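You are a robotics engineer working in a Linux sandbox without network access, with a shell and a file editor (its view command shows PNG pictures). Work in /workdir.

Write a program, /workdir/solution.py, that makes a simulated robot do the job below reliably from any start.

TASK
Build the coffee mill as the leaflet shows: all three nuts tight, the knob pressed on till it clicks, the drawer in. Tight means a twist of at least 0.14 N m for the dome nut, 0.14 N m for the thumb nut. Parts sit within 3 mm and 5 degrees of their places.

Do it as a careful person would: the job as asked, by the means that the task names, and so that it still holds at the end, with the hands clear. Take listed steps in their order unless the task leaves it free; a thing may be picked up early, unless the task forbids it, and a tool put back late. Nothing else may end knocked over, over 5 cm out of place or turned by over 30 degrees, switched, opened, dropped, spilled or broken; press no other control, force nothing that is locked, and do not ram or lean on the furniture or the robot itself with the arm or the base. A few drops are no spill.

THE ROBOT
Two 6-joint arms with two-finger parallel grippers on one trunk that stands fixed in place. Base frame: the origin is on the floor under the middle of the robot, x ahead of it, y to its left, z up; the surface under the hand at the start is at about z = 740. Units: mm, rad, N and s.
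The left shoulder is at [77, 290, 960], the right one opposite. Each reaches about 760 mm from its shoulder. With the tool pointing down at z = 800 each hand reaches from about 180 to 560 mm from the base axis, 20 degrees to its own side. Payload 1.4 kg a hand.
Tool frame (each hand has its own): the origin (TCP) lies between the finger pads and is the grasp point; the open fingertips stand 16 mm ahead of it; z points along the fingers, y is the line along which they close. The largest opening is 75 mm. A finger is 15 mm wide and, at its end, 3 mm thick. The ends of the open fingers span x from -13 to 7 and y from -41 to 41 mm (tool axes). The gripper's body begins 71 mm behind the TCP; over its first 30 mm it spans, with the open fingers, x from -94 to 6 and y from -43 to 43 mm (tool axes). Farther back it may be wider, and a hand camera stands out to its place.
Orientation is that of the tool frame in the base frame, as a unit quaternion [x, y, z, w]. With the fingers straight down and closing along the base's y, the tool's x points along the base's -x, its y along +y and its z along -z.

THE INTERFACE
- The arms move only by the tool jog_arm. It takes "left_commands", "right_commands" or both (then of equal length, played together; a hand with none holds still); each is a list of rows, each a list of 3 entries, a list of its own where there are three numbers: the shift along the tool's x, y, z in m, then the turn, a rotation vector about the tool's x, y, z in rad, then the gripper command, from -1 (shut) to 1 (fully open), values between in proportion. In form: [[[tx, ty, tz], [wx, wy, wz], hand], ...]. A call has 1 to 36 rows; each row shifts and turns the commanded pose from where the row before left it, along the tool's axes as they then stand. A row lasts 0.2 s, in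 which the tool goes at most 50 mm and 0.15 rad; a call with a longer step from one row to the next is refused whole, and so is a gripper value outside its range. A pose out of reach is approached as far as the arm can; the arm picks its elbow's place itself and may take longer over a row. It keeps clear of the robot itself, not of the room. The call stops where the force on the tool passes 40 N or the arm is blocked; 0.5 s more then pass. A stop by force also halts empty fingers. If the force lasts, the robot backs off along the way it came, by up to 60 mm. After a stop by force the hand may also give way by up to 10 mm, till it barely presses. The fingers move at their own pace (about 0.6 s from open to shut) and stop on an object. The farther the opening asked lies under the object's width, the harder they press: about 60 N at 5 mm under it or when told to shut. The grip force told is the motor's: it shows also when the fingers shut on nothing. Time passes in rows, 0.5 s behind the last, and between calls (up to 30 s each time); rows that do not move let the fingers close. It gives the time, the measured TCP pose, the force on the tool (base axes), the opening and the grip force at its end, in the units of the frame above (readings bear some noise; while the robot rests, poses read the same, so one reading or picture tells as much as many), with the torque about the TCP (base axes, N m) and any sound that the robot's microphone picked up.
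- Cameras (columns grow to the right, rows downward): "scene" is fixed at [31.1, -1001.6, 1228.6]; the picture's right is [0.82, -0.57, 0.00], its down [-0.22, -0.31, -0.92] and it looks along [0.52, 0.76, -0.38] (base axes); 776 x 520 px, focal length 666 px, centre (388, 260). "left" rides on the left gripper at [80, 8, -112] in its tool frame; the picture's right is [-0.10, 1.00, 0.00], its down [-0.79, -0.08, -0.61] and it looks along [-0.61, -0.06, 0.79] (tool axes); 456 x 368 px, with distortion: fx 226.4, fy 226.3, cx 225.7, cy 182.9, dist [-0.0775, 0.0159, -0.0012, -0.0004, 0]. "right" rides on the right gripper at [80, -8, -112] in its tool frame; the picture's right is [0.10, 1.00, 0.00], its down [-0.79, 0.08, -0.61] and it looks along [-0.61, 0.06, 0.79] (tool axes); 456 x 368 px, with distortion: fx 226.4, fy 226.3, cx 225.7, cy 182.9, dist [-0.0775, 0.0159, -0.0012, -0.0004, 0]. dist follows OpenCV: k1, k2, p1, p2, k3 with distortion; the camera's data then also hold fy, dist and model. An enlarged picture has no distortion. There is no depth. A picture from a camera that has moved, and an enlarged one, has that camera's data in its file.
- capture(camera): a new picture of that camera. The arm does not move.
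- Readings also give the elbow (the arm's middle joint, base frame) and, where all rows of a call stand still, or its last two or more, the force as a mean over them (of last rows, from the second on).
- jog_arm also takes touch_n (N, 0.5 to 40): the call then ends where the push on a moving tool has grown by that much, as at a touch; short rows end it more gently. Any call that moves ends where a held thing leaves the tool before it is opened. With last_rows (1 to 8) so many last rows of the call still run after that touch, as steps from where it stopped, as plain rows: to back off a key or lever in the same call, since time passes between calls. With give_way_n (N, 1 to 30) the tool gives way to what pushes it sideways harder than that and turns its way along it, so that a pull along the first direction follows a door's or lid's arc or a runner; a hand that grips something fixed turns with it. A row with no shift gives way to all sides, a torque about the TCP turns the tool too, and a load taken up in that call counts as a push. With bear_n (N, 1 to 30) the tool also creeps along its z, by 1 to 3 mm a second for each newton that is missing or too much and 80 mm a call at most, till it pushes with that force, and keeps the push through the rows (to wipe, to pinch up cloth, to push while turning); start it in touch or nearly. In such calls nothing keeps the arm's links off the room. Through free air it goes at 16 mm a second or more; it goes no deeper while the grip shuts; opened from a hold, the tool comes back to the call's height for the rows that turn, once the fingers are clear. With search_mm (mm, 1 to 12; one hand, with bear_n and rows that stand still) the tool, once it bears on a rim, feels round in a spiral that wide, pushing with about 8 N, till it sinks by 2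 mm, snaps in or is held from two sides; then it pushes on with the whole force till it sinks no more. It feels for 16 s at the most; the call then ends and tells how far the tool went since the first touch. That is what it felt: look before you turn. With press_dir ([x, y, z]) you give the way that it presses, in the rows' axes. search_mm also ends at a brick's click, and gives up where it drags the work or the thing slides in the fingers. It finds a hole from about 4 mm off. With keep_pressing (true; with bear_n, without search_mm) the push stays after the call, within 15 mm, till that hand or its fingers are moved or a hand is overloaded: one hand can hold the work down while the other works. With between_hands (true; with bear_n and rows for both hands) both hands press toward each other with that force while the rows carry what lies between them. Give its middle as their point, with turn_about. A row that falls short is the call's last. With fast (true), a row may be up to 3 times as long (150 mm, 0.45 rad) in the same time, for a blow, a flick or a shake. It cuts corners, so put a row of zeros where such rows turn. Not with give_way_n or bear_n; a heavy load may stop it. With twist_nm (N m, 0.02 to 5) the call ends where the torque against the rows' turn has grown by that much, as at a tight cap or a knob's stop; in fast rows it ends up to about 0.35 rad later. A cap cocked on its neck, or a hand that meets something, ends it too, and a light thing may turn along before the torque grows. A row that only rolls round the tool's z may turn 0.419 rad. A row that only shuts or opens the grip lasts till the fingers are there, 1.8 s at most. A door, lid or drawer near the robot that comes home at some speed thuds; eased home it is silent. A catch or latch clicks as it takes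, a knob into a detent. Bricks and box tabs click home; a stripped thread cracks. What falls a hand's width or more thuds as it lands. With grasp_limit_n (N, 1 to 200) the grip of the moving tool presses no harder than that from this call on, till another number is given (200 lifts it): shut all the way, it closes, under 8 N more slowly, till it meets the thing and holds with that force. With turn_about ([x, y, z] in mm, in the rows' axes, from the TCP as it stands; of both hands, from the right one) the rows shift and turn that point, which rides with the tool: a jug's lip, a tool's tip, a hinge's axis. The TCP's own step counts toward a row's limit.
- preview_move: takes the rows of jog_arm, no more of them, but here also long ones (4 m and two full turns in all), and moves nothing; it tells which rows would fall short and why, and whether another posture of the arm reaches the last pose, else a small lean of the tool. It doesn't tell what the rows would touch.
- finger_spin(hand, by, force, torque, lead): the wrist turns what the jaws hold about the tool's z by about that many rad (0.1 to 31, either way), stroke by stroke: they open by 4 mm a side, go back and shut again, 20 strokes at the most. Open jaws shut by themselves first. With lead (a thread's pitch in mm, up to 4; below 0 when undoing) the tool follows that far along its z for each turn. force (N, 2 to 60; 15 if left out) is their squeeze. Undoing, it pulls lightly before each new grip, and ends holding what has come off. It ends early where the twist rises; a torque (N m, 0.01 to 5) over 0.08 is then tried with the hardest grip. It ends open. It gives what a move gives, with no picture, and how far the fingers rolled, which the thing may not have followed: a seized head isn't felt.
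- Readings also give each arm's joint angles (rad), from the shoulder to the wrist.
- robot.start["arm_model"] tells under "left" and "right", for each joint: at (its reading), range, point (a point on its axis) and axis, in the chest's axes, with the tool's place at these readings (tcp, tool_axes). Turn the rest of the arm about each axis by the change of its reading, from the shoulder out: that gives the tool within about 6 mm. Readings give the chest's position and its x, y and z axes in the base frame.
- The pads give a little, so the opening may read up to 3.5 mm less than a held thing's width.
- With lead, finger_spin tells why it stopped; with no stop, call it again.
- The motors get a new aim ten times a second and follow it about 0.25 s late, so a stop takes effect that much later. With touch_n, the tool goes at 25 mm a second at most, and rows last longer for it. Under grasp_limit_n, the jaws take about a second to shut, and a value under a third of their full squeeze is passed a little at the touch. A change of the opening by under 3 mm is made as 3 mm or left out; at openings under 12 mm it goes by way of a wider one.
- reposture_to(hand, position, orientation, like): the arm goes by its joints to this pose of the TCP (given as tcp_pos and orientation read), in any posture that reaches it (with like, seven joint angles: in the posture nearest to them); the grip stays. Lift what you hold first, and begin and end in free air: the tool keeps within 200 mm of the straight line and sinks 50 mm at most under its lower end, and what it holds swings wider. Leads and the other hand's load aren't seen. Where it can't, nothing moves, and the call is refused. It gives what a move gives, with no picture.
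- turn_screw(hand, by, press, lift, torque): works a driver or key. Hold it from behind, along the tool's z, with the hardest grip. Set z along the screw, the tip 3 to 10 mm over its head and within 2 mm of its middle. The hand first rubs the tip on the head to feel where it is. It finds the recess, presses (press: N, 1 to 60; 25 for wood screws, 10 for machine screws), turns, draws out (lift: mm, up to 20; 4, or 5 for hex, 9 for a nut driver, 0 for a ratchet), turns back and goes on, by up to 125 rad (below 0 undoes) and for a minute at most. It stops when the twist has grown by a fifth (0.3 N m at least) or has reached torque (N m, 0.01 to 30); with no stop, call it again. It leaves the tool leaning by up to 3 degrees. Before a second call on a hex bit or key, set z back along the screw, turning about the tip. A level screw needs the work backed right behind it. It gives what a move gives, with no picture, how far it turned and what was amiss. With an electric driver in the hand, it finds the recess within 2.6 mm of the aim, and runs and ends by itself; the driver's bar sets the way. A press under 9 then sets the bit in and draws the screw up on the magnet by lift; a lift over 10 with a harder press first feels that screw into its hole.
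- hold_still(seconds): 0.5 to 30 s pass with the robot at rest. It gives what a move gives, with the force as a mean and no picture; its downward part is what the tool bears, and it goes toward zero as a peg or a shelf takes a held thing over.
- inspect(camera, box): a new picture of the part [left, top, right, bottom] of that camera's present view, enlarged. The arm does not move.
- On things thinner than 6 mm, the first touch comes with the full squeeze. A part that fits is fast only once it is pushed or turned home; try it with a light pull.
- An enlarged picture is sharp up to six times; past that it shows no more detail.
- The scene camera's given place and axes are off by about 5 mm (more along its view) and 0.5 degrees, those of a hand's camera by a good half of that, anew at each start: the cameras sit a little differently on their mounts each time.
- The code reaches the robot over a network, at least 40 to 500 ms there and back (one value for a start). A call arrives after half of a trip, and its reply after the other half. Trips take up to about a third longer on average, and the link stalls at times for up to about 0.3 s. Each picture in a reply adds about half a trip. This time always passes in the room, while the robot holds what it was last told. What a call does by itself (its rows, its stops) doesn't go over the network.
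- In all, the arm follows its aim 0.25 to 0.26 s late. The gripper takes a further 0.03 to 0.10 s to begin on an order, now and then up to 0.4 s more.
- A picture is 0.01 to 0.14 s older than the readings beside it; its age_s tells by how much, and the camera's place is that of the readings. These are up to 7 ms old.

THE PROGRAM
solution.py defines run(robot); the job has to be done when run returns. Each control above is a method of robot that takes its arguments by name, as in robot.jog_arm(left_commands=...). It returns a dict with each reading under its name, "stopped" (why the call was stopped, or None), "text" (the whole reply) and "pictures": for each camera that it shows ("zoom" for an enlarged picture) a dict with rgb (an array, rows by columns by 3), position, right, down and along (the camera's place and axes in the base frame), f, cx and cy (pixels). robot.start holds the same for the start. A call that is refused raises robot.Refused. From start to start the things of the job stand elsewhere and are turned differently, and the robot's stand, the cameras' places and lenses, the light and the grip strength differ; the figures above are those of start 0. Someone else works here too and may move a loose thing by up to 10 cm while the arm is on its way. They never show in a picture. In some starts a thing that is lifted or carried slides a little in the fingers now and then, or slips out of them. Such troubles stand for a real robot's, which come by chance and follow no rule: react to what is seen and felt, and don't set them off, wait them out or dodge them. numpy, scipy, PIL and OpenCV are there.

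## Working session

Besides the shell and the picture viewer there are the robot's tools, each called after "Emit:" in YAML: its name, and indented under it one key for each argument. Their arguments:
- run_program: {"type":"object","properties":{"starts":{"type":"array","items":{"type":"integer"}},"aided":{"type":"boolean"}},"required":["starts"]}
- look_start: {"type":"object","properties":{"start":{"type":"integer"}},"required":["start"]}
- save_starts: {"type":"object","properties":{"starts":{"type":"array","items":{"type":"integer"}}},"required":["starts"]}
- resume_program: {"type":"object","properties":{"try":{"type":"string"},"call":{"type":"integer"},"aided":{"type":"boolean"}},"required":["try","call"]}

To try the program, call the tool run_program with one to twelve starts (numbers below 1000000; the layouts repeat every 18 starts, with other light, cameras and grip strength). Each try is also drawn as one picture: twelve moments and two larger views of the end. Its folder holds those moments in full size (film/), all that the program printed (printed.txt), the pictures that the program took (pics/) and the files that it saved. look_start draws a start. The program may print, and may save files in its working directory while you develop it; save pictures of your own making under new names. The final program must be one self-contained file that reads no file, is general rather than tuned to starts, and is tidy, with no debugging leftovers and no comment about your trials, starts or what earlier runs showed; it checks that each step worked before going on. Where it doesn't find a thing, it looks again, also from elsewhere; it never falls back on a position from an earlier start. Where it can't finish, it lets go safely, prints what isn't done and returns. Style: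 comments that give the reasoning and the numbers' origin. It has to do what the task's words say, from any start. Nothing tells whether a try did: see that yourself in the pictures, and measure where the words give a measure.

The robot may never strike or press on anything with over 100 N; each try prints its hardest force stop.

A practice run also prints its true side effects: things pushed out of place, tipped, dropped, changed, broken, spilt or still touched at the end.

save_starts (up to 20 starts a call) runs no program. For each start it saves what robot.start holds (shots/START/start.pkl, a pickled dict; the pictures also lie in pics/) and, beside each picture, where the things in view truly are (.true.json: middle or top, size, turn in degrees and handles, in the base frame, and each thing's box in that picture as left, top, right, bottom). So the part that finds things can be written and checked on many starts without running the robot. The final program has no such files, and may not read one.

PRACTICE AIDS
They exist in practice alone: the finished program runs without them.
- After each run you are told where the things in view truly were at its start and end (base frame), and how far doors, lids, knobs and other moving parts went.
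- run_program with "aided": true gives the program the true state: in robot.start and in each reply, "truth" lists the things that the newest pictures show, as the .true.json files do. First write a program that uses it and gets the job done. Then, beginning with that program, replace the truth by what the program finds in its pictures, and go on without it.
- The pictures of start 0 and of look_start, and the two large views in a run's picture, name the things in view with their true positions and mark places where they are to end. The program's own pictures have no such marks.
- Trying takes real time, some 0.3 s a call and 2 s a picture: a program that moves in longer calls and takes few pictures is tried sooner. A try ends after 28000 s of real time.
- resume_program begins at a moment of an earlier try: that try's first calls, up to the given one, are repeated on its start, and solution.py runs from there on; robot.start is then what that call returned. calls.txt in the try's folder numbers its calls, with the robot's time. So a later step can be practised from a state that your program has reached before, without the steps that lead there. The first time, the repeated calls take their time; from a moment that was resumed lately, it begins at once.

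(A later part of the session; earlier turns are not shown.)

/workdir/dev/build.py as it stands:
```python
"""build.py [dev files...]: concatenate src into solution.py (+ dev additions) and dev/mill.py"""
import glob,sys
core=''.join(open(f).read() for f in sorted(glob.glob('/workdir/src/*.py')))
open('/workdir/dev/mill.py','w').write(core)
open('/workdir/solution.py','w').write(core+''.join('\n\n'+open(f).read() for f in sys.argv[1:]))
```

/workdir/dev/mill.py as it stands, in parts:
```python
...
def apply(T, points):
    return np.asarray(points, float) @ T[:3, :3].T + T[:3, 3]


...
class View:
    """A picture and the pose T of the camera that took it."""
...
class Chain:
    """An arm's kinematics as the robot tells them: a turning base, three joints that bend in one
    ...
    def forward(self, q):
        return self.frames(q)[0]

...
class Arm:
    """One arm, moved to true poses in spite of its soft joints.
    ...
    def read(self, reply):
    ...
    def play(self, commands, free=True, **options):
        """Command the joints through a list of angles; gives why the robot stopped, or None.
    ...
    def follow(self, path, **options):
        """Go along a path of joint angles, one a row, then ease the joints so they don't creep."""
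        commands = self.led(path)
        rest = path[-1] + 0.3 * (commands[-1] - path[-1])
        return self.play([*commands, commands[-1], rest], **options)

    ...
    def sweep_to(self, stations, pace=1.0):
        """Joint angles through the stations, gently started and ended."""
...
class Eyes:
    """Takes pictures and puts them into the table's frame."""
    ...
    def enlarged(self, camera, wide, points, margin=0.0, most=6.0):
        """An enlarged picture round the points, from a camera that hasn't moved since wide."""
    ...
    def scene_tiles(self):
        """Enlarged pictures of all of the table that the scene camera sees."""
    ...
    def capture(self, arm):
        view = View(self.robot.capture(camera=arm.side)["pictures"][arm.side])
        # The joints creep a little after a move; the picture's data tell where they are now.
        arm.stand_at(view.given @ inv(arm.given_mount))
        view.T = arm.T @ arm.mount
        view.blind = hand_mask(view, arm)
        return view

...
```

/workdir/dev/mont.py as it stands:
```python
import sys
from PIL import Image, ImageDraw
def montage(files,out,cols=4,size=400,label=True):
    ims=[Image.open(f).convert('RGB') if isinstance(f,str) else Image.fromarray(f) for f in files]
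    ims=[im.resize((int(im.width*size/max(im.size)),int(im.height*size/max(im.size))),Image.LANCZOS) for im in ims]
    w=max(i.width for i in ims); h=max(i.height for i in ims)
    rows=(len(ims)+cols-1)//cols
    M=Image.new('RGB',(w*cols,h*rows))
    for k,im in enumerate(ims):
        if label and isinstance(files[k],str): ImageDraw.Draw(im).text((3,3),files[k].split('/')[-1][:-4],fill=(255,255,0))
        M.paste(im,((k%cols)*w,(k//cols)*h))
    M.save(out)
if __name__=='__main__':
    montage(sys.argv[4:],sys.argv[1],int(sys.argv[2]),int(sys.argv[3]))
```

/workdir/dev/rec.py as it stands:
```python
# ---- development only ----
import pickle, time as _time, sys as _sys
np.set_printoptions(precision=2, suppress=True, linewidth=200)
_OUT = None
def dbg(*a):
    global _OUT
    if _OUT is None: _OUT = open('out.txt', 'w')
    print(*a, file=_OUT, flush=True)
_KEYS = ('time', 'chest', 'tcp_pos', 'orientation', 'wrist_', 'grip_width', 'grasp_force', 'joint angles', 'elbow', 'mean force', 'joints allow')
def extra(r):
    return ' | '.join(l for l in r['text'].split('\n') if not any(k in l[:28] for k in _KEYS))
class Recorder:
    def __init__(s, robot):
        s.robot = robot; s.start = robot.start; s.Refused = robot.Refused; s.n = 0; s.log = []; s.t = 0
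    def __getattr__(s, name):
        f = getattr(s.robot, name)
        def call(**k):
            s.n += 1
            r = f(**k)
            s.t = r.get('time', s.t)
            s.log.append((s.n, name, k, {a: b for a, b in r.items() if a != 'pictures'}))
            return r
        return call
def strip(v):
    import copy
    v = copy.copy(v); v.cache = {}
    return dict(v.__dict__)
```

View /workdir/v/a.png

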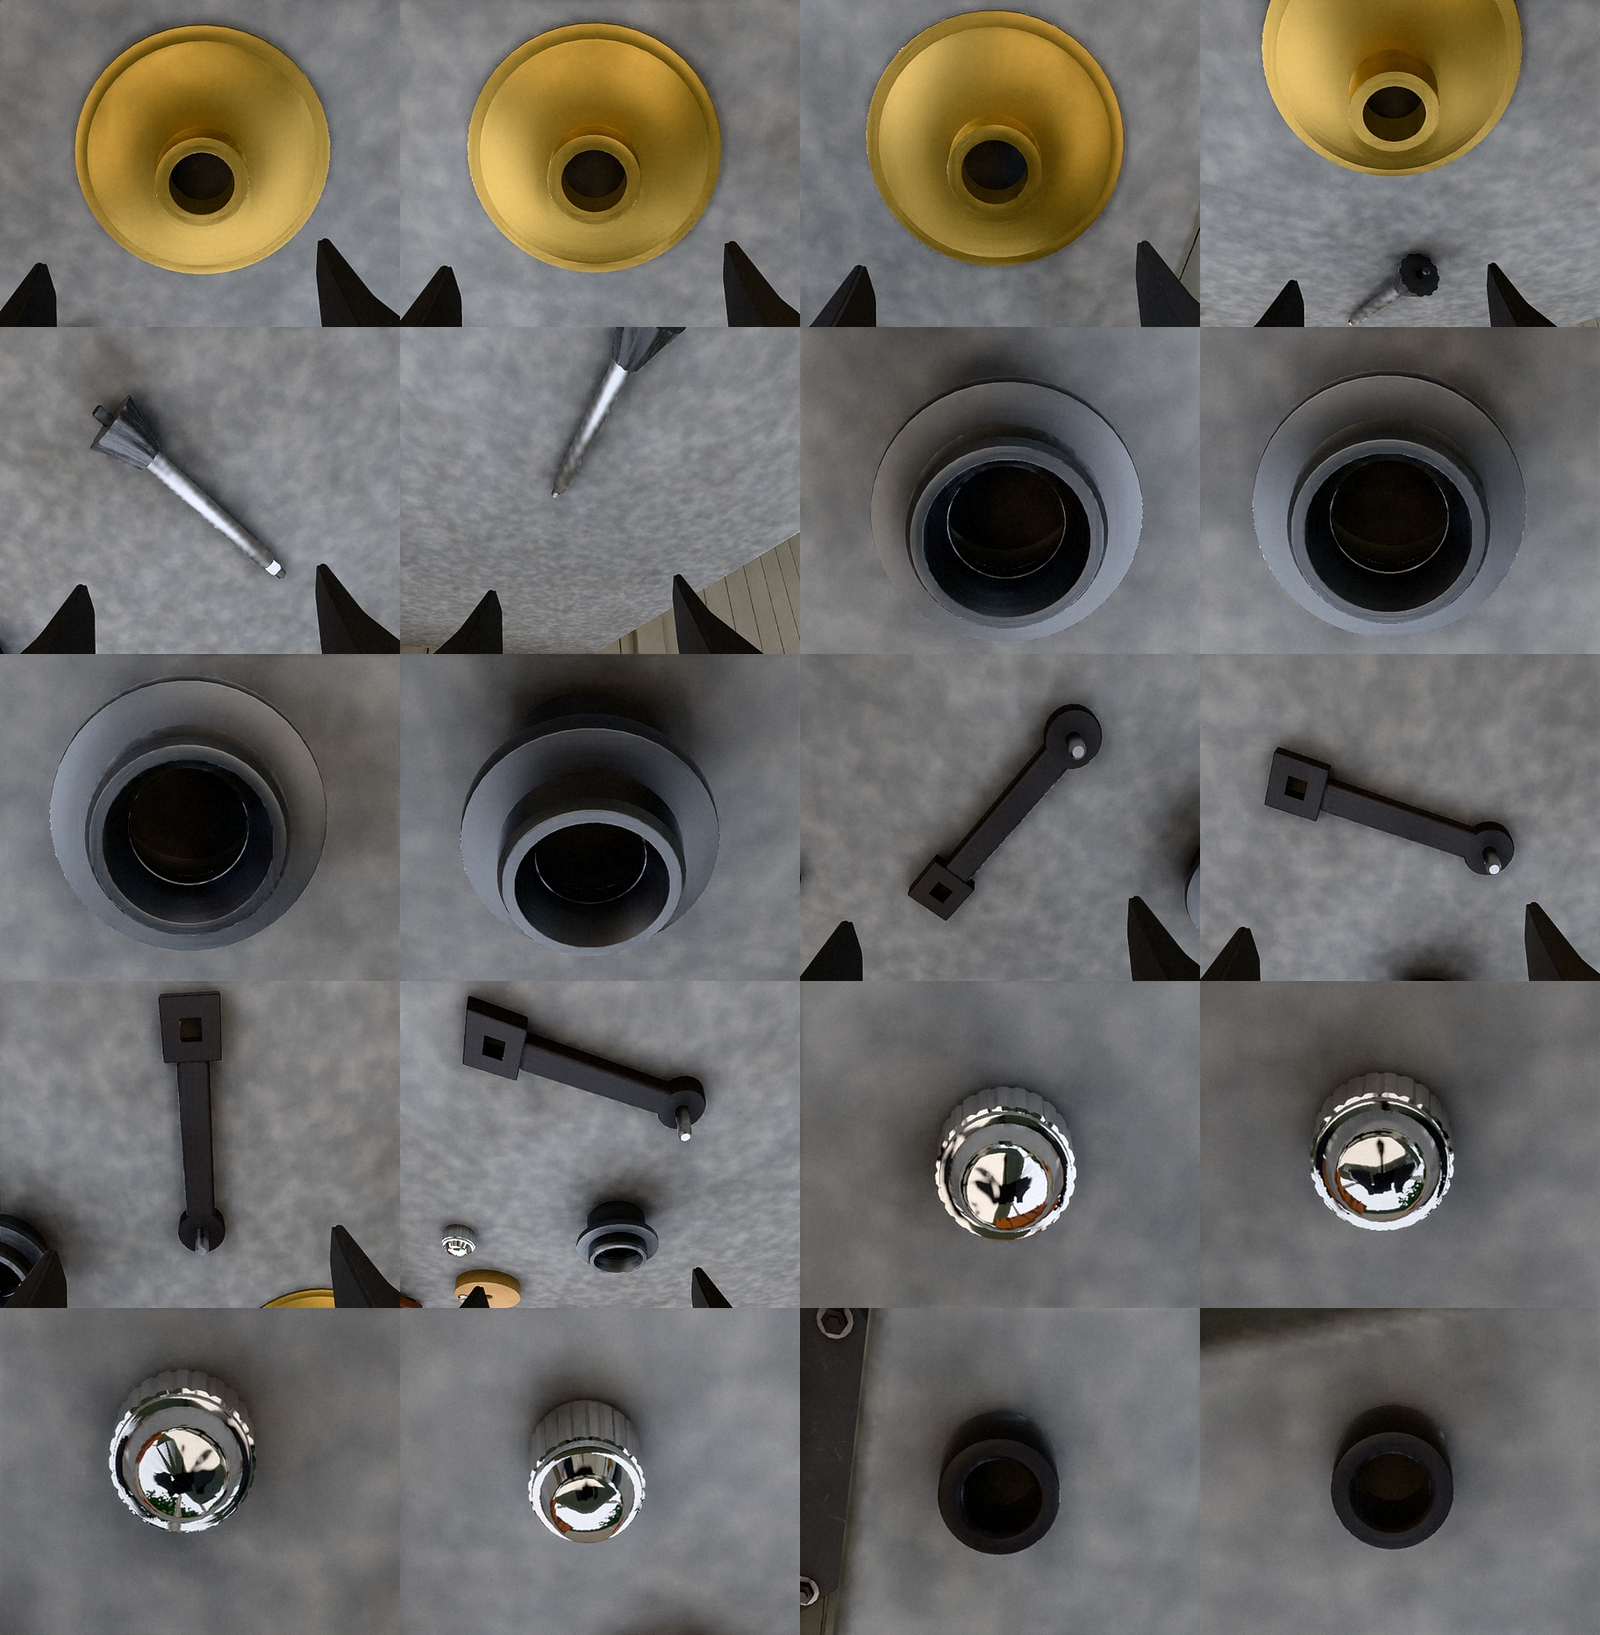

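View /workdir/v/b.png

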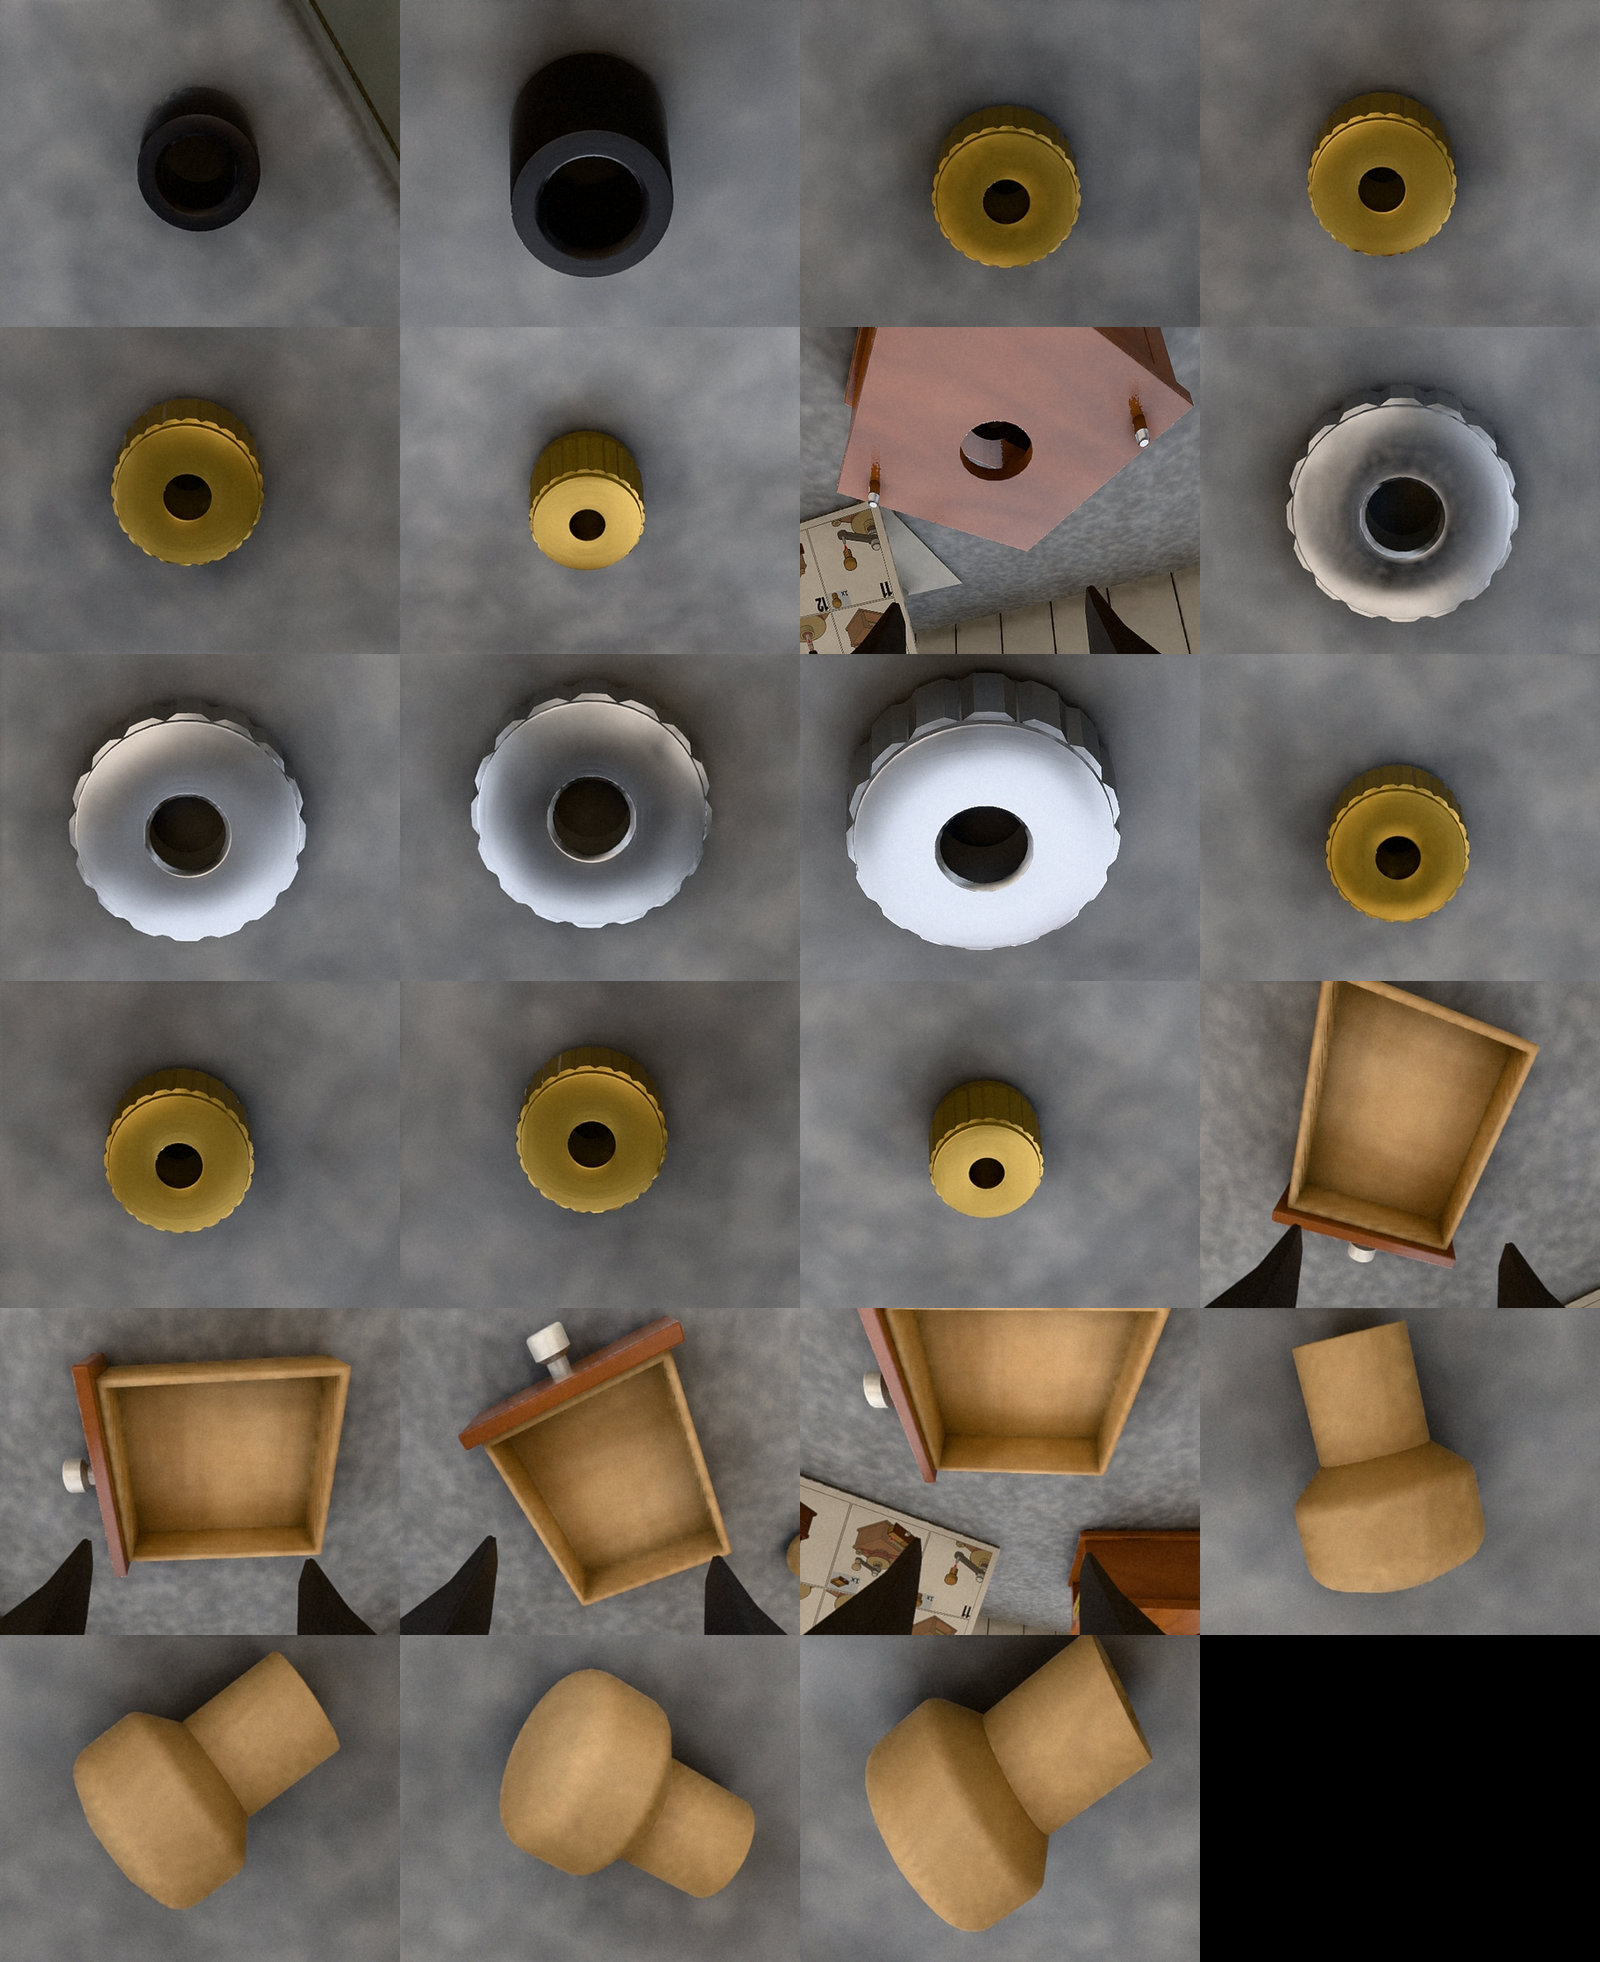

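```bash
cd /workdir && cat > dev/e2.py <<'E'
def hand_mask(view, arm): return view.blind
PARK = np.array([-1.3, 0.1, 1.6, 1.4, 1.57, 0])
SURVEY = [(-0.8, 0.05, 1.7, 1.45, 1.57, 0.2), (-0.6, 0.65, 1.1, 1.25, 1.45, 0.6), (0, 0.75, 0.95, 1.25, 1.7, -0.5), (0.45, 0.7, 1.0, 1.25, 1.57, 0.2), (0.9, 0.25, 1.6, 1.4, 1.4, 0.4), (0.3, 0.0, 1.75, 1.45, 1.7, -0.6), (0.1, 0.45, 1.6, 1.1, 1.57, 1.4)]
def run(robot):
    robot = Recorder(robot); truth = robot.start['truth']
    arms = {s: Arm(robot, s) for s in ('left', 'right')}; eyes = Eyes(robot); saved = []
    try:
        for a in arms.values(): a.follow(a.sweep_to([PARK]))
        eyes.scene = View(robot.capture(camera='scene')['pictures']['scene']); saved.append(('scene', strip(eyes.scene), None))
        for t in eyes.scene_tiles(): saved.append(('tile', strip(t), None))
        for a, sg in ((arms['left'], 1), (arms['right'], -1)):
            for k, q in enumerate(SURVEY):
                a.follow(a.sweep_to([np.array(q)]))
                v = View(robot.capture(camera=a.side)['pictures'][a.side]); v.T = a.T @ a.mount
                saved.append((a.side, strip(v), (a.told, a.q, a.slack, a.width)))
                if k == 5:
                    z = eyes.enlarged(a.side, v, apply(a.T, [[0, 45, 10], [0, -45, 10]]), 10); saved.append((a.side + '_fingers', strip(z), (a.told, a.q, a.slack, a.width)))
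                    a.opening = 25; a.play([a.command] * 5, free=False)
                    v = View(robot.capture(camera=a.side)['pictures'][a.side]); v.T = a.T @ a.mount
                    saved.append((a.side + '_narrow_wide', strip(v), (a.told, a.q, a.slack, a.width)))
                    z = eyes.enlarged(a.side, v, apply(a.T, [[0, 20, 10], [0, -20, 10]]), 10); saved.append((a.side + '_narrow', strip(z), (a.told, a.q, a.slack, a.width)))
                    a.opening = 75
            a.follow(a.sweep_to([PARK]))
    finally:
        pickle.dump((saved, robot.log, truth, {k: v for k, v in robot.start.items() if k != 'pictures'}), open('log.pkl', 'wb'))
E
python3 dev/build.py dev/rec.py dev/e2.py && python3 - <<'E'
import sys,pickle; sys.path.insert(0,'/workdir/dev')
from mill import *
np.set_printoptions(precision=2,suppress=True)
exec(open('/workdir/dev/e2.py').read())
st=pickle.load(open('/workdir/shots/0/start.pkl','rb'))
for s in ('left','right'):
    c=Chain(st,s); print(c.low,c.high,c.base)
    for q in [PARK]+SURVEY:
        T=c.forward(np.array(q)); print(T[:3,3],T[:3,2],T[:3,0])
E
```

```text
[-2.58 -1.54  0.03 -1.54  0.03 -2.06] [3.02 2.06 3.05 1.54 3.11 2.06] [ 60.  299.9 919.1]
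[ 130.5   553.3  1008.68] [ 0.01  0.04 -1.  ] [-0.27 -0.96 -0.04]
[ 225.13  457.15 1001.67] [-0.04 -0.04 -1.  ] [-0.54 -0.84  0.06]
[439.21 505.12 946.63] [ 0.18 -0.02 -0.98] [-0.37 -0.93 -0.05]
[517.62 342.29 941.81] [ 0.19  0.13 -0.97] [-0.87  0.48 -0.11]
[456.03  98.73 945.68] [ 0.17 -0.08 -0.98] [-0.95  0.24 -0.19]
[193.44  59.05 976.73] [-0.2  -0.02 -0.98] [-0.87  0.47  0.17]
[ 285.44  278.41 1006.18] [-0.02  0.14 -0.99] [-0.62  0.78  0.12]
[424.22 219.59 897.77] [-0.01  0.   -1.  ] [-0.27 -0.96  0.  ]
[-2.58 -1.54  0.03 -1.54  0.03 -2.06] [3.02 2.06 3.05 1.54 3.11 2.06] [  60.  -300.1  919.1]
[ 130.52 -553.59 1008.76] [ 0.01 -0.04 -1.  ] [-0.27  0.96 -0.04]
[ 225.17 -457.42 1001.73] [-0.04  0.04 -1.  ] [-0.54  0.84  0.06]
[ 439.25 -505.39  946.76] [ 0.18  0.02 -0.98] [-0.37  0.93 -0.05]
[ 517.76 -342.4   941.96] [ 0.19 -0.13 -0.97] [-0.87 -0.48 -0.11]
[456.13 -98.87 945.83] [ 0.17  0.08 -0.98] [-0.95 -0.24 -0.19]
[193.51 -59.22 976.8 ] [-0.2   0.02 -0.98] [-0.87 -0.47  0.17]
[ 285.51 -278.52 1006.23] [-0.02 -0.14 -0.99] [-0.62 -0.78  0.12]
[ 424.21 -219.84  897.89] [-0.01 -0.   -1.  ] [-0.27  0.96  0.  ]
```

```bash
cd /workdir && sed -i 's/(0.1, 0.45, 1.6, 1.1, 1.57, 1.4)/(0.1, 0.4, 1.4, 1.35, 1.57, 1.4)/' dev/e2.py && python3 dev/build.py dev/rec.py dev/e2.py && python3 - <<'E'
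import json,glob
for s in range(18):
    j=json.load(open(glob.glob(f'/workdir/shots/{s}/pics/*scene.true.json')[0]))
    L=j if isinstance(j,list) else j.get('things',j)
    print(s,[ (t['centre'],t['yaw'],t['foot_top_z']) for t in L if t['name']=='mill box'])
E
```

```text
0 [([538.0, -79.0, 792.0], 91.0, [740.0, 844.0])]
1 [([564.0, 16.0, 792.0], 126.0, [740.0, 844.0])]
2 [([601.0, 15.0, 792.0], 105.0, [740.0, 844.0])]
3 [([627.0, 1.0, 792.0], -88.0, [740.0, 844.0])]
4 [([602.0, 110.0, 792.0], 65.0, [740.0, 844.0])]
5 [([617.0, -1.0, 792.0], -180.0, [740.0, 844.0])]
6 [([532.0, 50.0, 792.0], -92.0, [740.0, 844.0])]
7 [([542.0, 114.0, 792.0], -156.0, [740.0, 844.0])]
8 [([523.0, -102.0, 792.0], -94.0, [740.0, 844.0])]
9 [([644.0, 21.0, 792.0], 60.0, [740.0, 844.0])]
10 [([579.0, -114.0, 792.0], -174.0, [740.0, 844.0])]
11 [([581.0, 56.0, 792.0], 13.0, [740.0, 844.0])]
12 [([552.0, -41.0, 792.0], 14.0, [740.0, 844.0])]
13 [([568.0, -30.0, 792.0], -101.0, [740.0, 844.0])]
14 [([669.0, 71.0, 792.0], -83.0, [740.0, 844.0])]
15 [([683.0, 60.0, 792.0], 84.0, [740.0, 844.0])]
16 [([577.0, 100.0, 792.0], 33.0, [740.0, 844.0])]
17 [([527.0, 75.0, 792.0], -86.0, [740.0, 844.0])]
```

Emit:
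run_program:
  starts: [0,1,2,3,4,5,6,7,8]
  aided: true

```text
start 0: the program ran to its end; ended at 74 s after 49 calls; force stops 0; side effects: none; picture: runs/008_start0/film.png
truly, at the start (base frame, mm): mill box middle [538.0, -79.0, 792.0], turned 91.0 degrees; burr spindle middle [494.0, 228.0, 749.0], turned 84.0 degrees; ring burr middle [378.0, -178.0, 756.0], turned -130.0 degrees; mill hopper middle [742.0, 231.0, 771.0], turned -108.0 degrees; hopper lid middle [589.0, 326.0, 748.0], turned -144.0 degrees; spacer sleeve middle [373.0, -48.0, 746.0], turned 115.0 degrees; grind setting ring middle [360.0, 52.0, 744.0], turned -106.0 degrees; mill crank middle [493.0, -565.0, 752.0], turned -64.0 degrees; grounds drawer middle [481.0, -337.0, 760.0], turned -61.0 degrees; thumb nut middle [490.0, 122.0, 746.0], turned 54.0 degrees; thumb nut middle [660.0, -145.0, 746.0], turned -100.0 degrees; dome nut middle [629.0, -285.0, 749.0], turned -88.0 degrees; crank knob middle [323.0, -331.0, 753.0], turned -163.0 degrees
truly, at the end (base frame, mm): mill box middle [538.0, -79.0, 792.0], turned 91.0 degrees; burr spindle middle [494.0, 228.0, 749.0], turned 84.0 degrees; ring burr middle [378.0, -178.0, 756.0], turned -130.0 degrees; mill hopper middle [742.0, 231.0, 771.0], turned -108.0 degrees; hopper lid middle [589.0, 326.0, 748.0], turned -144.0 degrees; spacer sleeve middle [373.0, -48.0, 746.0], turned 115.0 degrees; grind setting ring middle [360.0, 52.0, 744.0], turned -106.0 degrees; mill crank middle [493.0, -565.0, 752.0], turned -64.0 degrees; grounds drawer middle [481.0, -337.0, 760.0], turned -61.0 degrees; thumb nut middle [490.0, 122.0, 746.0], turned 54.0 degrees; thumb nut middle [660.0, -145.0, 746.0],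 turned -100.0 degrees; dome nut middle [629.0, -285.0, 749.0], turned -88.0 degrees; crank knob middle [323.0, -331.0, 753.0], turned -163.0 degrees

start 1: the program ran to its end; ended at 66 s after 49 calls; force stops 0; side effects: none; picture: runs/008_start1/film.png
truly, at the start (base frame, mm): mill box middle [564.0, 16.0, 792.0], turned 126.0 degrees; burr spindle middle [387.0, 232.0, 757.0], turned 174.0 degrees; ring burr middle [680.0, 296.0, 756.0], turned -148.0 degrees; mill hopper middle [507.0, 298.0, 771.0], turned 94.0 degrees; hopper lid middle [396.0, 307.0, 748.0], turned 93.0 degrees; spacer sleeve middle [337.0, 85.0, 746.0], turned -79.0 degrees; grind setting ring middle [404.0, 112.0, 744.0], turned -22.0 degrees; mill crank middle [377.0, -13.0, 752.0], turned -73.0 degrees; grounds drawer middle [580.0, -285.0, 760.0], turned 115.0 degrees; thumb nut middle [400.0, -155.0, 746.0], turned -82.0 degrees; thumb nut middle [298.0, -99.0, 746.0], turned -35.0 degrees; dome nut middle [323.0, 257.0, 749.0], turned 168.0 degrees; crank knob middle [418.0, -302.0, 753.0], turned -140.0 degrees
truly, at the end (base frame, mm): mill box middle [564.0, 16.0, 792.0], turned 126.0 degrees; burr spindle middle [387.0, 232.0, 757.0], turned 174.0 degrees; ring burr middle [680.0, 296.0, 756.0], turned -148.0 degrees; mill hopper middle [507.0, 298.0, 771.0], turned 94.0 degrees; hopper lid middle [396.0, 307.0, 748.0], turned 93.0 degrees; grind setting ring middle [404.0, 112.0, 744.0], turned -22.0 degrees; mill crank middle [377.0, -13.0, 752.0], turned -73.0 degrees; grounds drawer middle [580.0, -285.0, 760.0], turned 115.0 degrees; thumb nut middle [400.0, -155.0, 746.0], turned -82.0 degrees; dome nut middle [323.0, 257.0, 749.0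], turned 168.0 degrees; crank knob middle [418.0, -302.0, 753.0], turned -140.0 degrees

start 2: the program ran to its end; ended at 79 s after 50 calls; force stops 0; side effects: none; picture: runs/008_start2/film.png
truly, at the start (base frame, mm): mill box middle [601.0, 15.0, 792.0], turned 105.0 degrees; burr spindle middle [350.0, 292.0, 749.0], turned -92.0 degrees; ring burr middle [380.0, -67.0, 756.0], turned -103.0 degrees; mill hopper middle [741.0, 306.0, 771.0], turned 90.0 degrees; hopper lid middle [354.0, 407.0, 748.0], turned -41.0 degrees; spacer sleeve middle [363.0, 238.0, 746.0], turned -30.0 degrees; grind setting ring middle [475.0, 153.0, 744.0], turned -32.0 degrees; mill crank middle [414.0, -347.0, 752.0], turned -112.0 degrees; grounds drawer middle [530.0, -181.0, 760.0], turned -160.0 degrees; thumb nut middle [551.0, 297.0, 746.0], turned -124.0 degrees; thumb nut middle [444.0, -62.0, 746.0], turned -41.0 degrees; dome nut middle [409.0, 188.0, 749.0], turned 125.0 degrees; crank knob middle [405.0, 85.0, 753.0], turned 123.0 degrees
truly, at the end (base frame, mm): mill box middle [601.0, 15.0, 792.0], turned 105.0 degrees; burr spindle middle [350.0, 292.0, 749.0], turned -92.0 degrees; ring burr middle [380.0, -67.0, 756.0], turned -103.0 degrees; mill hopper middle [741.0, 306.0, 771.0], turned 90.0 degrees; hopper lid middle [354.0, 407.0, 748.0], turned -41.0 degrees; spacer sleeve middle [363.0, 238.0, 746.0], turned -30.0 degrees; grind setting ring middle [475.0, 153.0, 744.0], turned -32.0 degrees; mill crank middle [414.0, -347.0, 752.0], turned -112.0 degrees; grounds drawer middle [530.0, -181.0, 760.0], turned -160.0 degrees; thumb nut middle [551.0, 297.0, 746.0], turned -124.0 degrees; thumb nut middle [444.0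, -62.0, 746.0], turned -41.0 degrees; dome nut middle [409.0, 188.0, 749.0], turned 125.0 degrees; crank knob middle [405.0, 85.0, 753.0], turned 123.0 degrees

start 3: the program ran to its end; ended at 81 s after 49 calls; force stops 0; side effects: none; picture: runs/008_start3/film.png
truly, at the start (base frame, mm): mill box middle [627.0, 1.0, 792.0], turned -88.0 degrees; burr spindle middle [415.0, 35.0, 749.0], turned -86.0 degrees; ring burr middle [532.0, 154.0, 756.0], turned 102.0 degrees; mill hopper middle [573.0, 309.0, 771.0], turned -140.0 degrees; hopper lid middle [406.0, 348.0, 748.0], turned 20.0 degrees; spacer sleeve middle [460.0, -94.0, 746.0], turned -104.0 degrees; grind setting ring middle [447.0, 160.0, 744.0], turned 13.0 degrees; mill crank middle [656.0, -220.0, 752.0], turned -133.0 degrees; grounds drawer middle [545.0, -437.0, 760.0], turned 40.0 degrees; thumb nut middle [459.0, -244.0, 746.0], turned -88.0 degrees; thumb nut middle [534.0, -142.0, 746.0], turned 110.0 degrees; dome nut middle [363.0, 158.0, 749.0], turned -70.0 degrees; crank knob middle [397.0, -347.0, 753.0], turned 81.0 degrees
truly, at the end (base frame, mm): mill box middle [627.0, 1.0, 792.0], turned -88.0 degrees; burr spindle middle [415.0, 35.0, 749.0], turned -86.0 degrees; ring burr middle [532.0, 154.0, 756.0], turned 102.0 degrees; mill hopper middle [573.0, 309.0, 771.0], turned -140.0 degrees; hopper lid middle [406.0, 348.0, 748.0], turned 20.0 degrees; spacer sleeve middle [460.0, -94.0, 746.0], turned -104.0 degrees; grind setting ring middle [447.0, 160.0, 744.0], turned 13.0 degrees; mill crank middle [656.0, -220.0, 752.0], turned -133.0 degrees; grounds drawer middle [545.0, -437.0, 760.0], turned 40.0 degrees; thumb nut middle [459.0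, -244.0, 746.0], turned -88.0 degrees; thumb nut middle [534.0, -142.0, 746.0], turned 110.0 degrees; dome nut middle [363.0, 158.0, 749.0], turned -70.0 degrees; crank knob middle [397.0, -347.0, 753.0], turned 81.0 degrees

start 4: the program ran to its end; ended at 86 s after 49 calls; force stops 0; side effects: none; picture: runs/008_start4/film.png
truly, at the start (base frame, mm): mill box middle [602.0, 110.0, 792.0], turned 65.0 degrees; burr spindle middle [244.0, 343.0, 749.0], turned 170.0 degrees; ring burr middle [350.0, -82.0, 756.0], turned 112.0 degrees; mill hopper middle [619.0, 350.0, 771.0], turned 17.0 degrees; hopper lid middle [402.0, 364.0, 748.0], turned -83.0 degrees; spacer sleeve middle [290.0, 194.0, 746.0], turned 2.0 degrees; grind setting ring middle [361.0, 269.0, 744.0], turned -31.0 degrees; mill crank middle [313.0, -201.0, 752.0], turned -25.0 degrees; grounds drawer middle [516.0, -74.0, 760.0], turned -81.0 degrees; thumb nut middle [451.0, 44.0, 746.0], turned 125.0 degrees; thumb nut middle [265.0, 77.0, 746.0], turned 8.0 degrees; dome nut middle [404.0, -6.0, 749.0], turned 144.0 degrees; crank knob middle [319.0, -4.0, 753.0], turned 34.0 degrees
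truly, at the end (base frame, mm): mill box middle [602.0, 110.0, 792.0], turned 65.0 degrees; burr spindle middle [244.0, 343.0, 749.0], turned 170.0 degrees; ring burr middle [350.0, -82.0, 756.0], turned 112.0 degrees; mill hopper middle [619.0, 350.0, 771.0], turned 17.0 degrees; hopper lid middle [402.0, 364.0, 748.0], turned -83.0 degrees; spacer sleeve middle [290.0, 194.0, 746.0], turned 2.0 degrees; grind setting ring middle [361.0, 269.0, 744.0], turned -31.0 degrees; mill crank middle [313.0, -201.0, 752.0], turned -25.0 degrees; grounds drawer middle [516.0, -74.0, 760.0], turned -81.0 degrees; thumb nut middle [451.0, 44.0, 746.0], turned 125.0 degrees; dome nut middle [404.0, -6.0, 749.0], turned 144.0 degrees; crank knob middle [319.0, -4.0, 753.0], turned 34.0 degrees

start 5: the program ran to its end; ended at 70 s after 49 calls; force stops 0; side effects: none; picture: runs/008_start5/film.png
truly, at the start (base frame, mm): mill box middle [617.0, -1.0, 792.0], turned -180.0 degrees; burr spindle middle [655.0, 116.0, 755.0], turned -49.0 degrees; ring burr middle [436.0, 88.0, 756.0], turned 151.0 degrees; mill hopper middle [547.0, 241.0, 771.0], turned -164.0 degrees; hopper lid middle [364.0, 291.0, 748.0], turned 32.0 degrees; spacer sleeve middle [402.0, 191.0, 746.0], turned -78.0 degrees; grind setting ring middle [395.0, -36.0, 744.0], turned -136.0 degrees; mill crank middle [329.0, -162.0, 752.0], turned 162.0 degrees; grounds drawer middle [563.0, -231.0, 760.0], turned 131.0 degrees; thumb nut middle [423.0, -150.0, 746.0], turned 77.0 degrees; thumb nut middle [328.0, -399.0, 746.0], turned 31.0 degrees; dome nut middle [306.0, -284.0, 749.0], turned 173.0 degrees; crank knob middle [434.0, -481.0, 753.0], turned -120.0 degrees
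truly, at the end (base frame, mm): mill box middle [617.0, -1.0, 792.0], turned -180.0 degrees; burr spindle middle [655.0, 116.0, 755.0], turned -49.0 degrees; ring burr middle [436.0, 88.0, 756.0], turned 151.0 degrees; mill hopper middle [547.0, 241.0, 771.0], turned -164.0 degrees; hopper lid middle [364.0, 291.0, 748.0], turned 32.0 degrees; spacer sleeve middle [402.0, 191.0, 746.0], turned -78.0 degrees; grind setting ring middle [395.0, -36.0, 744.0], turned -136.0 degrees; mill crank middle [329.0, -162.0, 752.0], turned 162.0 degrees; grounds drawer middle [563.0, -231.0, 760.0], turned 131.0 degrees; thumb nut middle [423.0, -150.0, 746.0], turned 77.0 degrees; thumb nut middle [328.0, -399.0, 746.0], turned 31.0 degrees; dome nut middle [306.0, -284.0, 749.0], turned 173.0 degrees; crank knob middle [434.0, -481.0, 753.0], turned -120.0 degrees

start 6: the program ran to its end; ended at 67 s after 49 calls; force stops 0; side effects: none; picture: runs/008_start6/film.png
truly, at the start (base frame, mm): mill box middle [532.0, 50.0, 792.0], turned -92.0 degrees; burr spindle middle [316.0, 93.0, 749.0], turned -137.0 degrees; ring burr middle [715.0, 191.0, 756.0], turned 24.0 degrees; mill hopper middle [441.0, 495.0, 771.0], turned -122.0 degrees; hopper lid middle [494.0, 268.0, 748.0], turned 110.0 degrees; grind setting ring middle [307.0, -98.0, 744.0], turned -16.0 degrees; mill crank middle [334.0, 147.0, 752.0], turned 161.0 degrees; grounds drawer middle [539.0, -320.0, 760.0], turned -75.0 degrees; thumb nut middle [595.0, -78.0, 746.0], turned -168.0 degrees; thumb nut middle [285.0, -24.0, 746.0], turned 53.0 degrees; dome nut middle [397.0, 1.0, 749.0], turned -4.0 degrees; crank knob middle [395.0, -75.0, 753.0], turned 52.0 degrees
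truly, at the end (base frame, mm): mill box middle [532.0, 50.0, 792.0], turned -92.0 degrees; ring burr middle [715.0, 191.0, 756.0], turned 24.0 degrees; mill hopper middle [441.0, 495.0, 771.0], turned -122.0 degrees; hopper lid middle [494.0, 268.0, 748.0], turned 110.0 degrees; spacer sleeve middle [713.0, 261.0, 746.0], turned -63.0 degrees; grind setting ring middle [307.0, -98.0, 744.0], turned -16.0 degrees; mill crank middle [334.0, 147.0, 752.0], turned 161.0 degrees; grounds drawer middle [539.0, -320.0, 760.0], turned -75.0 degrees; thumb nut middle [285.0, -24.0, 746.0], turned 53.0 degrees; crank knob middle [395.0, -75.0, 753.0], turned 52.0 degrees

start 7: the program ran to its end; ended at 68 s after 49 calls; force stops 0; side effects: none; picture: runs/008_start7/film.png
truly, at the start (base frame, mm): mill box middle [542.0, 114.0, 792.0], turned -156.0 degrees; burr spindle middle [321.0, 416.0, 749.0], turned 124.0 degrees; ring burr middle [317.0, 269.0, 756.0], turned 11.0 degrees; mill hopper middle [566.0, 450.0, 771.0], turned 81.0 degrees; hopper lid middle [363.0, 526.0, 748.0], turned 166.0 degrees; spacer sleeve middle [488.0, 302.0, 746.0], turned 36.0 degrees; grind setting ring middle [374.0, -39.0, 744.0], turned 65.0 degrees; mill crank middle [412.0, -155.0, 752.0], turned 141.0 degrees; grounds drawer middle [569.0, -87.0, 760.0], turned -93.0 degrees; thumb nut middle [382.0, 119.0, 746.0], turned 59.0 degrees; thumb nut middle [337.0, 132.0, 746.0], turned 69.0 degrees; dome nut middle [302.0, -209.0, 749.0], turned 65.0 degrees; crank knob middle [389.0, -268.0, 753.0], turned 171.0 degrees
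truly, at the end (base frame, mm): mill box middle [542.0, 114.0, 792.0], turned -156.0 degrees; burr spindle middle [321.0, 416.0, 749.0], turned 124.0 degrees; ring burr middle [317.0, 269.0, 756.0], turned 11.0 degrees; mill hopper middle [566.0, 450.0, 771.0], turned 81.0 degrees; hopper lid middle [363.0, 526.0, 748.0], turned 166.0 degrees; spacer sleeve middle [488.0, 302.0, 746.0], turned 36.0 degrees; grind setting ring middle [374.0, -39.0, 744.0], turned 65.0 degrees; mill crank middle [412.0, -155.0, 752.0], turned 141.0 degrees; grounds drawer middle [569.0, -87.0, 760.0], turned -93.0 degrees; thumb nut middle [382.0, 119.0, 746.0], turned 59.0 degrees; thumb nut middle [337.0, 132.0, 746.0], turned 69.0 degrees; dome nut middle [302.0, -209.0, 749.0], turned 65.0 degrees; crank knob middle [389.0, -268.0, 753.0], turned 171.0 degrees

start 8: the program ran to its end; ended at 69 s after 49 calls; force stops 0; side effects: none; picture: runs/008_start8/film.png
truly, at the start (base frame, mm): mill box middle [523.0, -102.0, 792.0], turned -94.0 degrees; burr spindle middle [677.0, 122.0, 749.0], turned -51.0 degrees; ring burr middle [318.0, -104.0, 756.0], turned 34.0 degrees; mill hopper middle [630.0, 299.0, 771.0], turned -81.0 degrees; hopper lid middle [506.0, 116.0, 748.0], turned -93.0 degrees; spacer sleeve middle [317.0, 21.0, 746.0], turned 52.0 degrees; grind setting ring middle [626.0, 24.0, 744.0], turned 127.0 degrees; mill crank middle [316.0, -266.0, 752.0], turned 75.0 degrees; grounds drawer middle [511.0, -454.0, 760.0], turned -61.0 degrees; thumb nut middle [424.0, 10.0, 746.0], turned -73.0 degrees; thumb nut middle [384.0, 120.0, 746.0], turned -173.0 degrees; dome nut middle [373.0, -227.0, 749.0], turned -163.0 degrees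; crank knob middle [451.0, -263.0, 753.0], turned -8.0 degrees
truly, at the end (base frame, mm): mill box middle [523.0, -102.0, 792.0], turned -94.0 degrees; burr spindle middle [677.0, 122.0, 749.0], turned -51.0 degrees; ring burr middle [318.0, -104.0, 756.0], turned 34.0 degrees; mill hopper middle [630.0, 299.0, 771.0], turned -81.0 degrees; hopper lid middle [506.0, 116.0, 748.0], turned -93.0 degrees; grind setting ring middle [626.0, 24.0, 744.0], turned 127.0 degrees; mill crank middle [316.0, -266.0, 752.0], turned 75.0 degrees; grounds drawer middle [511.0, -454.0, 760.0], turned -61.0 degrees; thumb nut middle [424.0, 10.0, 746.0], turned -73.0 degrees; thumb nut middle [384.0, 120.0, 746.0], turned -173.0 degrees; dome nut middle [373.0, -227.0, 749.0], turned -163.0 degrees; crank knob middle [451.0, -263.0, 753.0], turned -8.0 degrees
```

```bash
cd /workdir && python3 - <<'E'
import pickle,sys
sys.path.insert(0,'dev')
from mont import montage
saved,log,truth,st=pickle.load(open('runs/008_start2/log.pkl','rb'))
ims=[d['rgb'] for n,d,x in saved if n[:4] in('left',)]
print([(n,x[3]) for n,d,x in saved if n[:4] in('left',)])
montage(ims,'v/a.png',4,456)
E
```

```text
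[('left', 74.9), ('left', 74.9), ('left', 74.9), ('left', 74.9), ('left', 74.9), ('left', 74.9), ('left_fingers', 74.9), ('left_narrow_wide', 25.1), ('left_narrow', 25.1), ('left', 74.9)]
```

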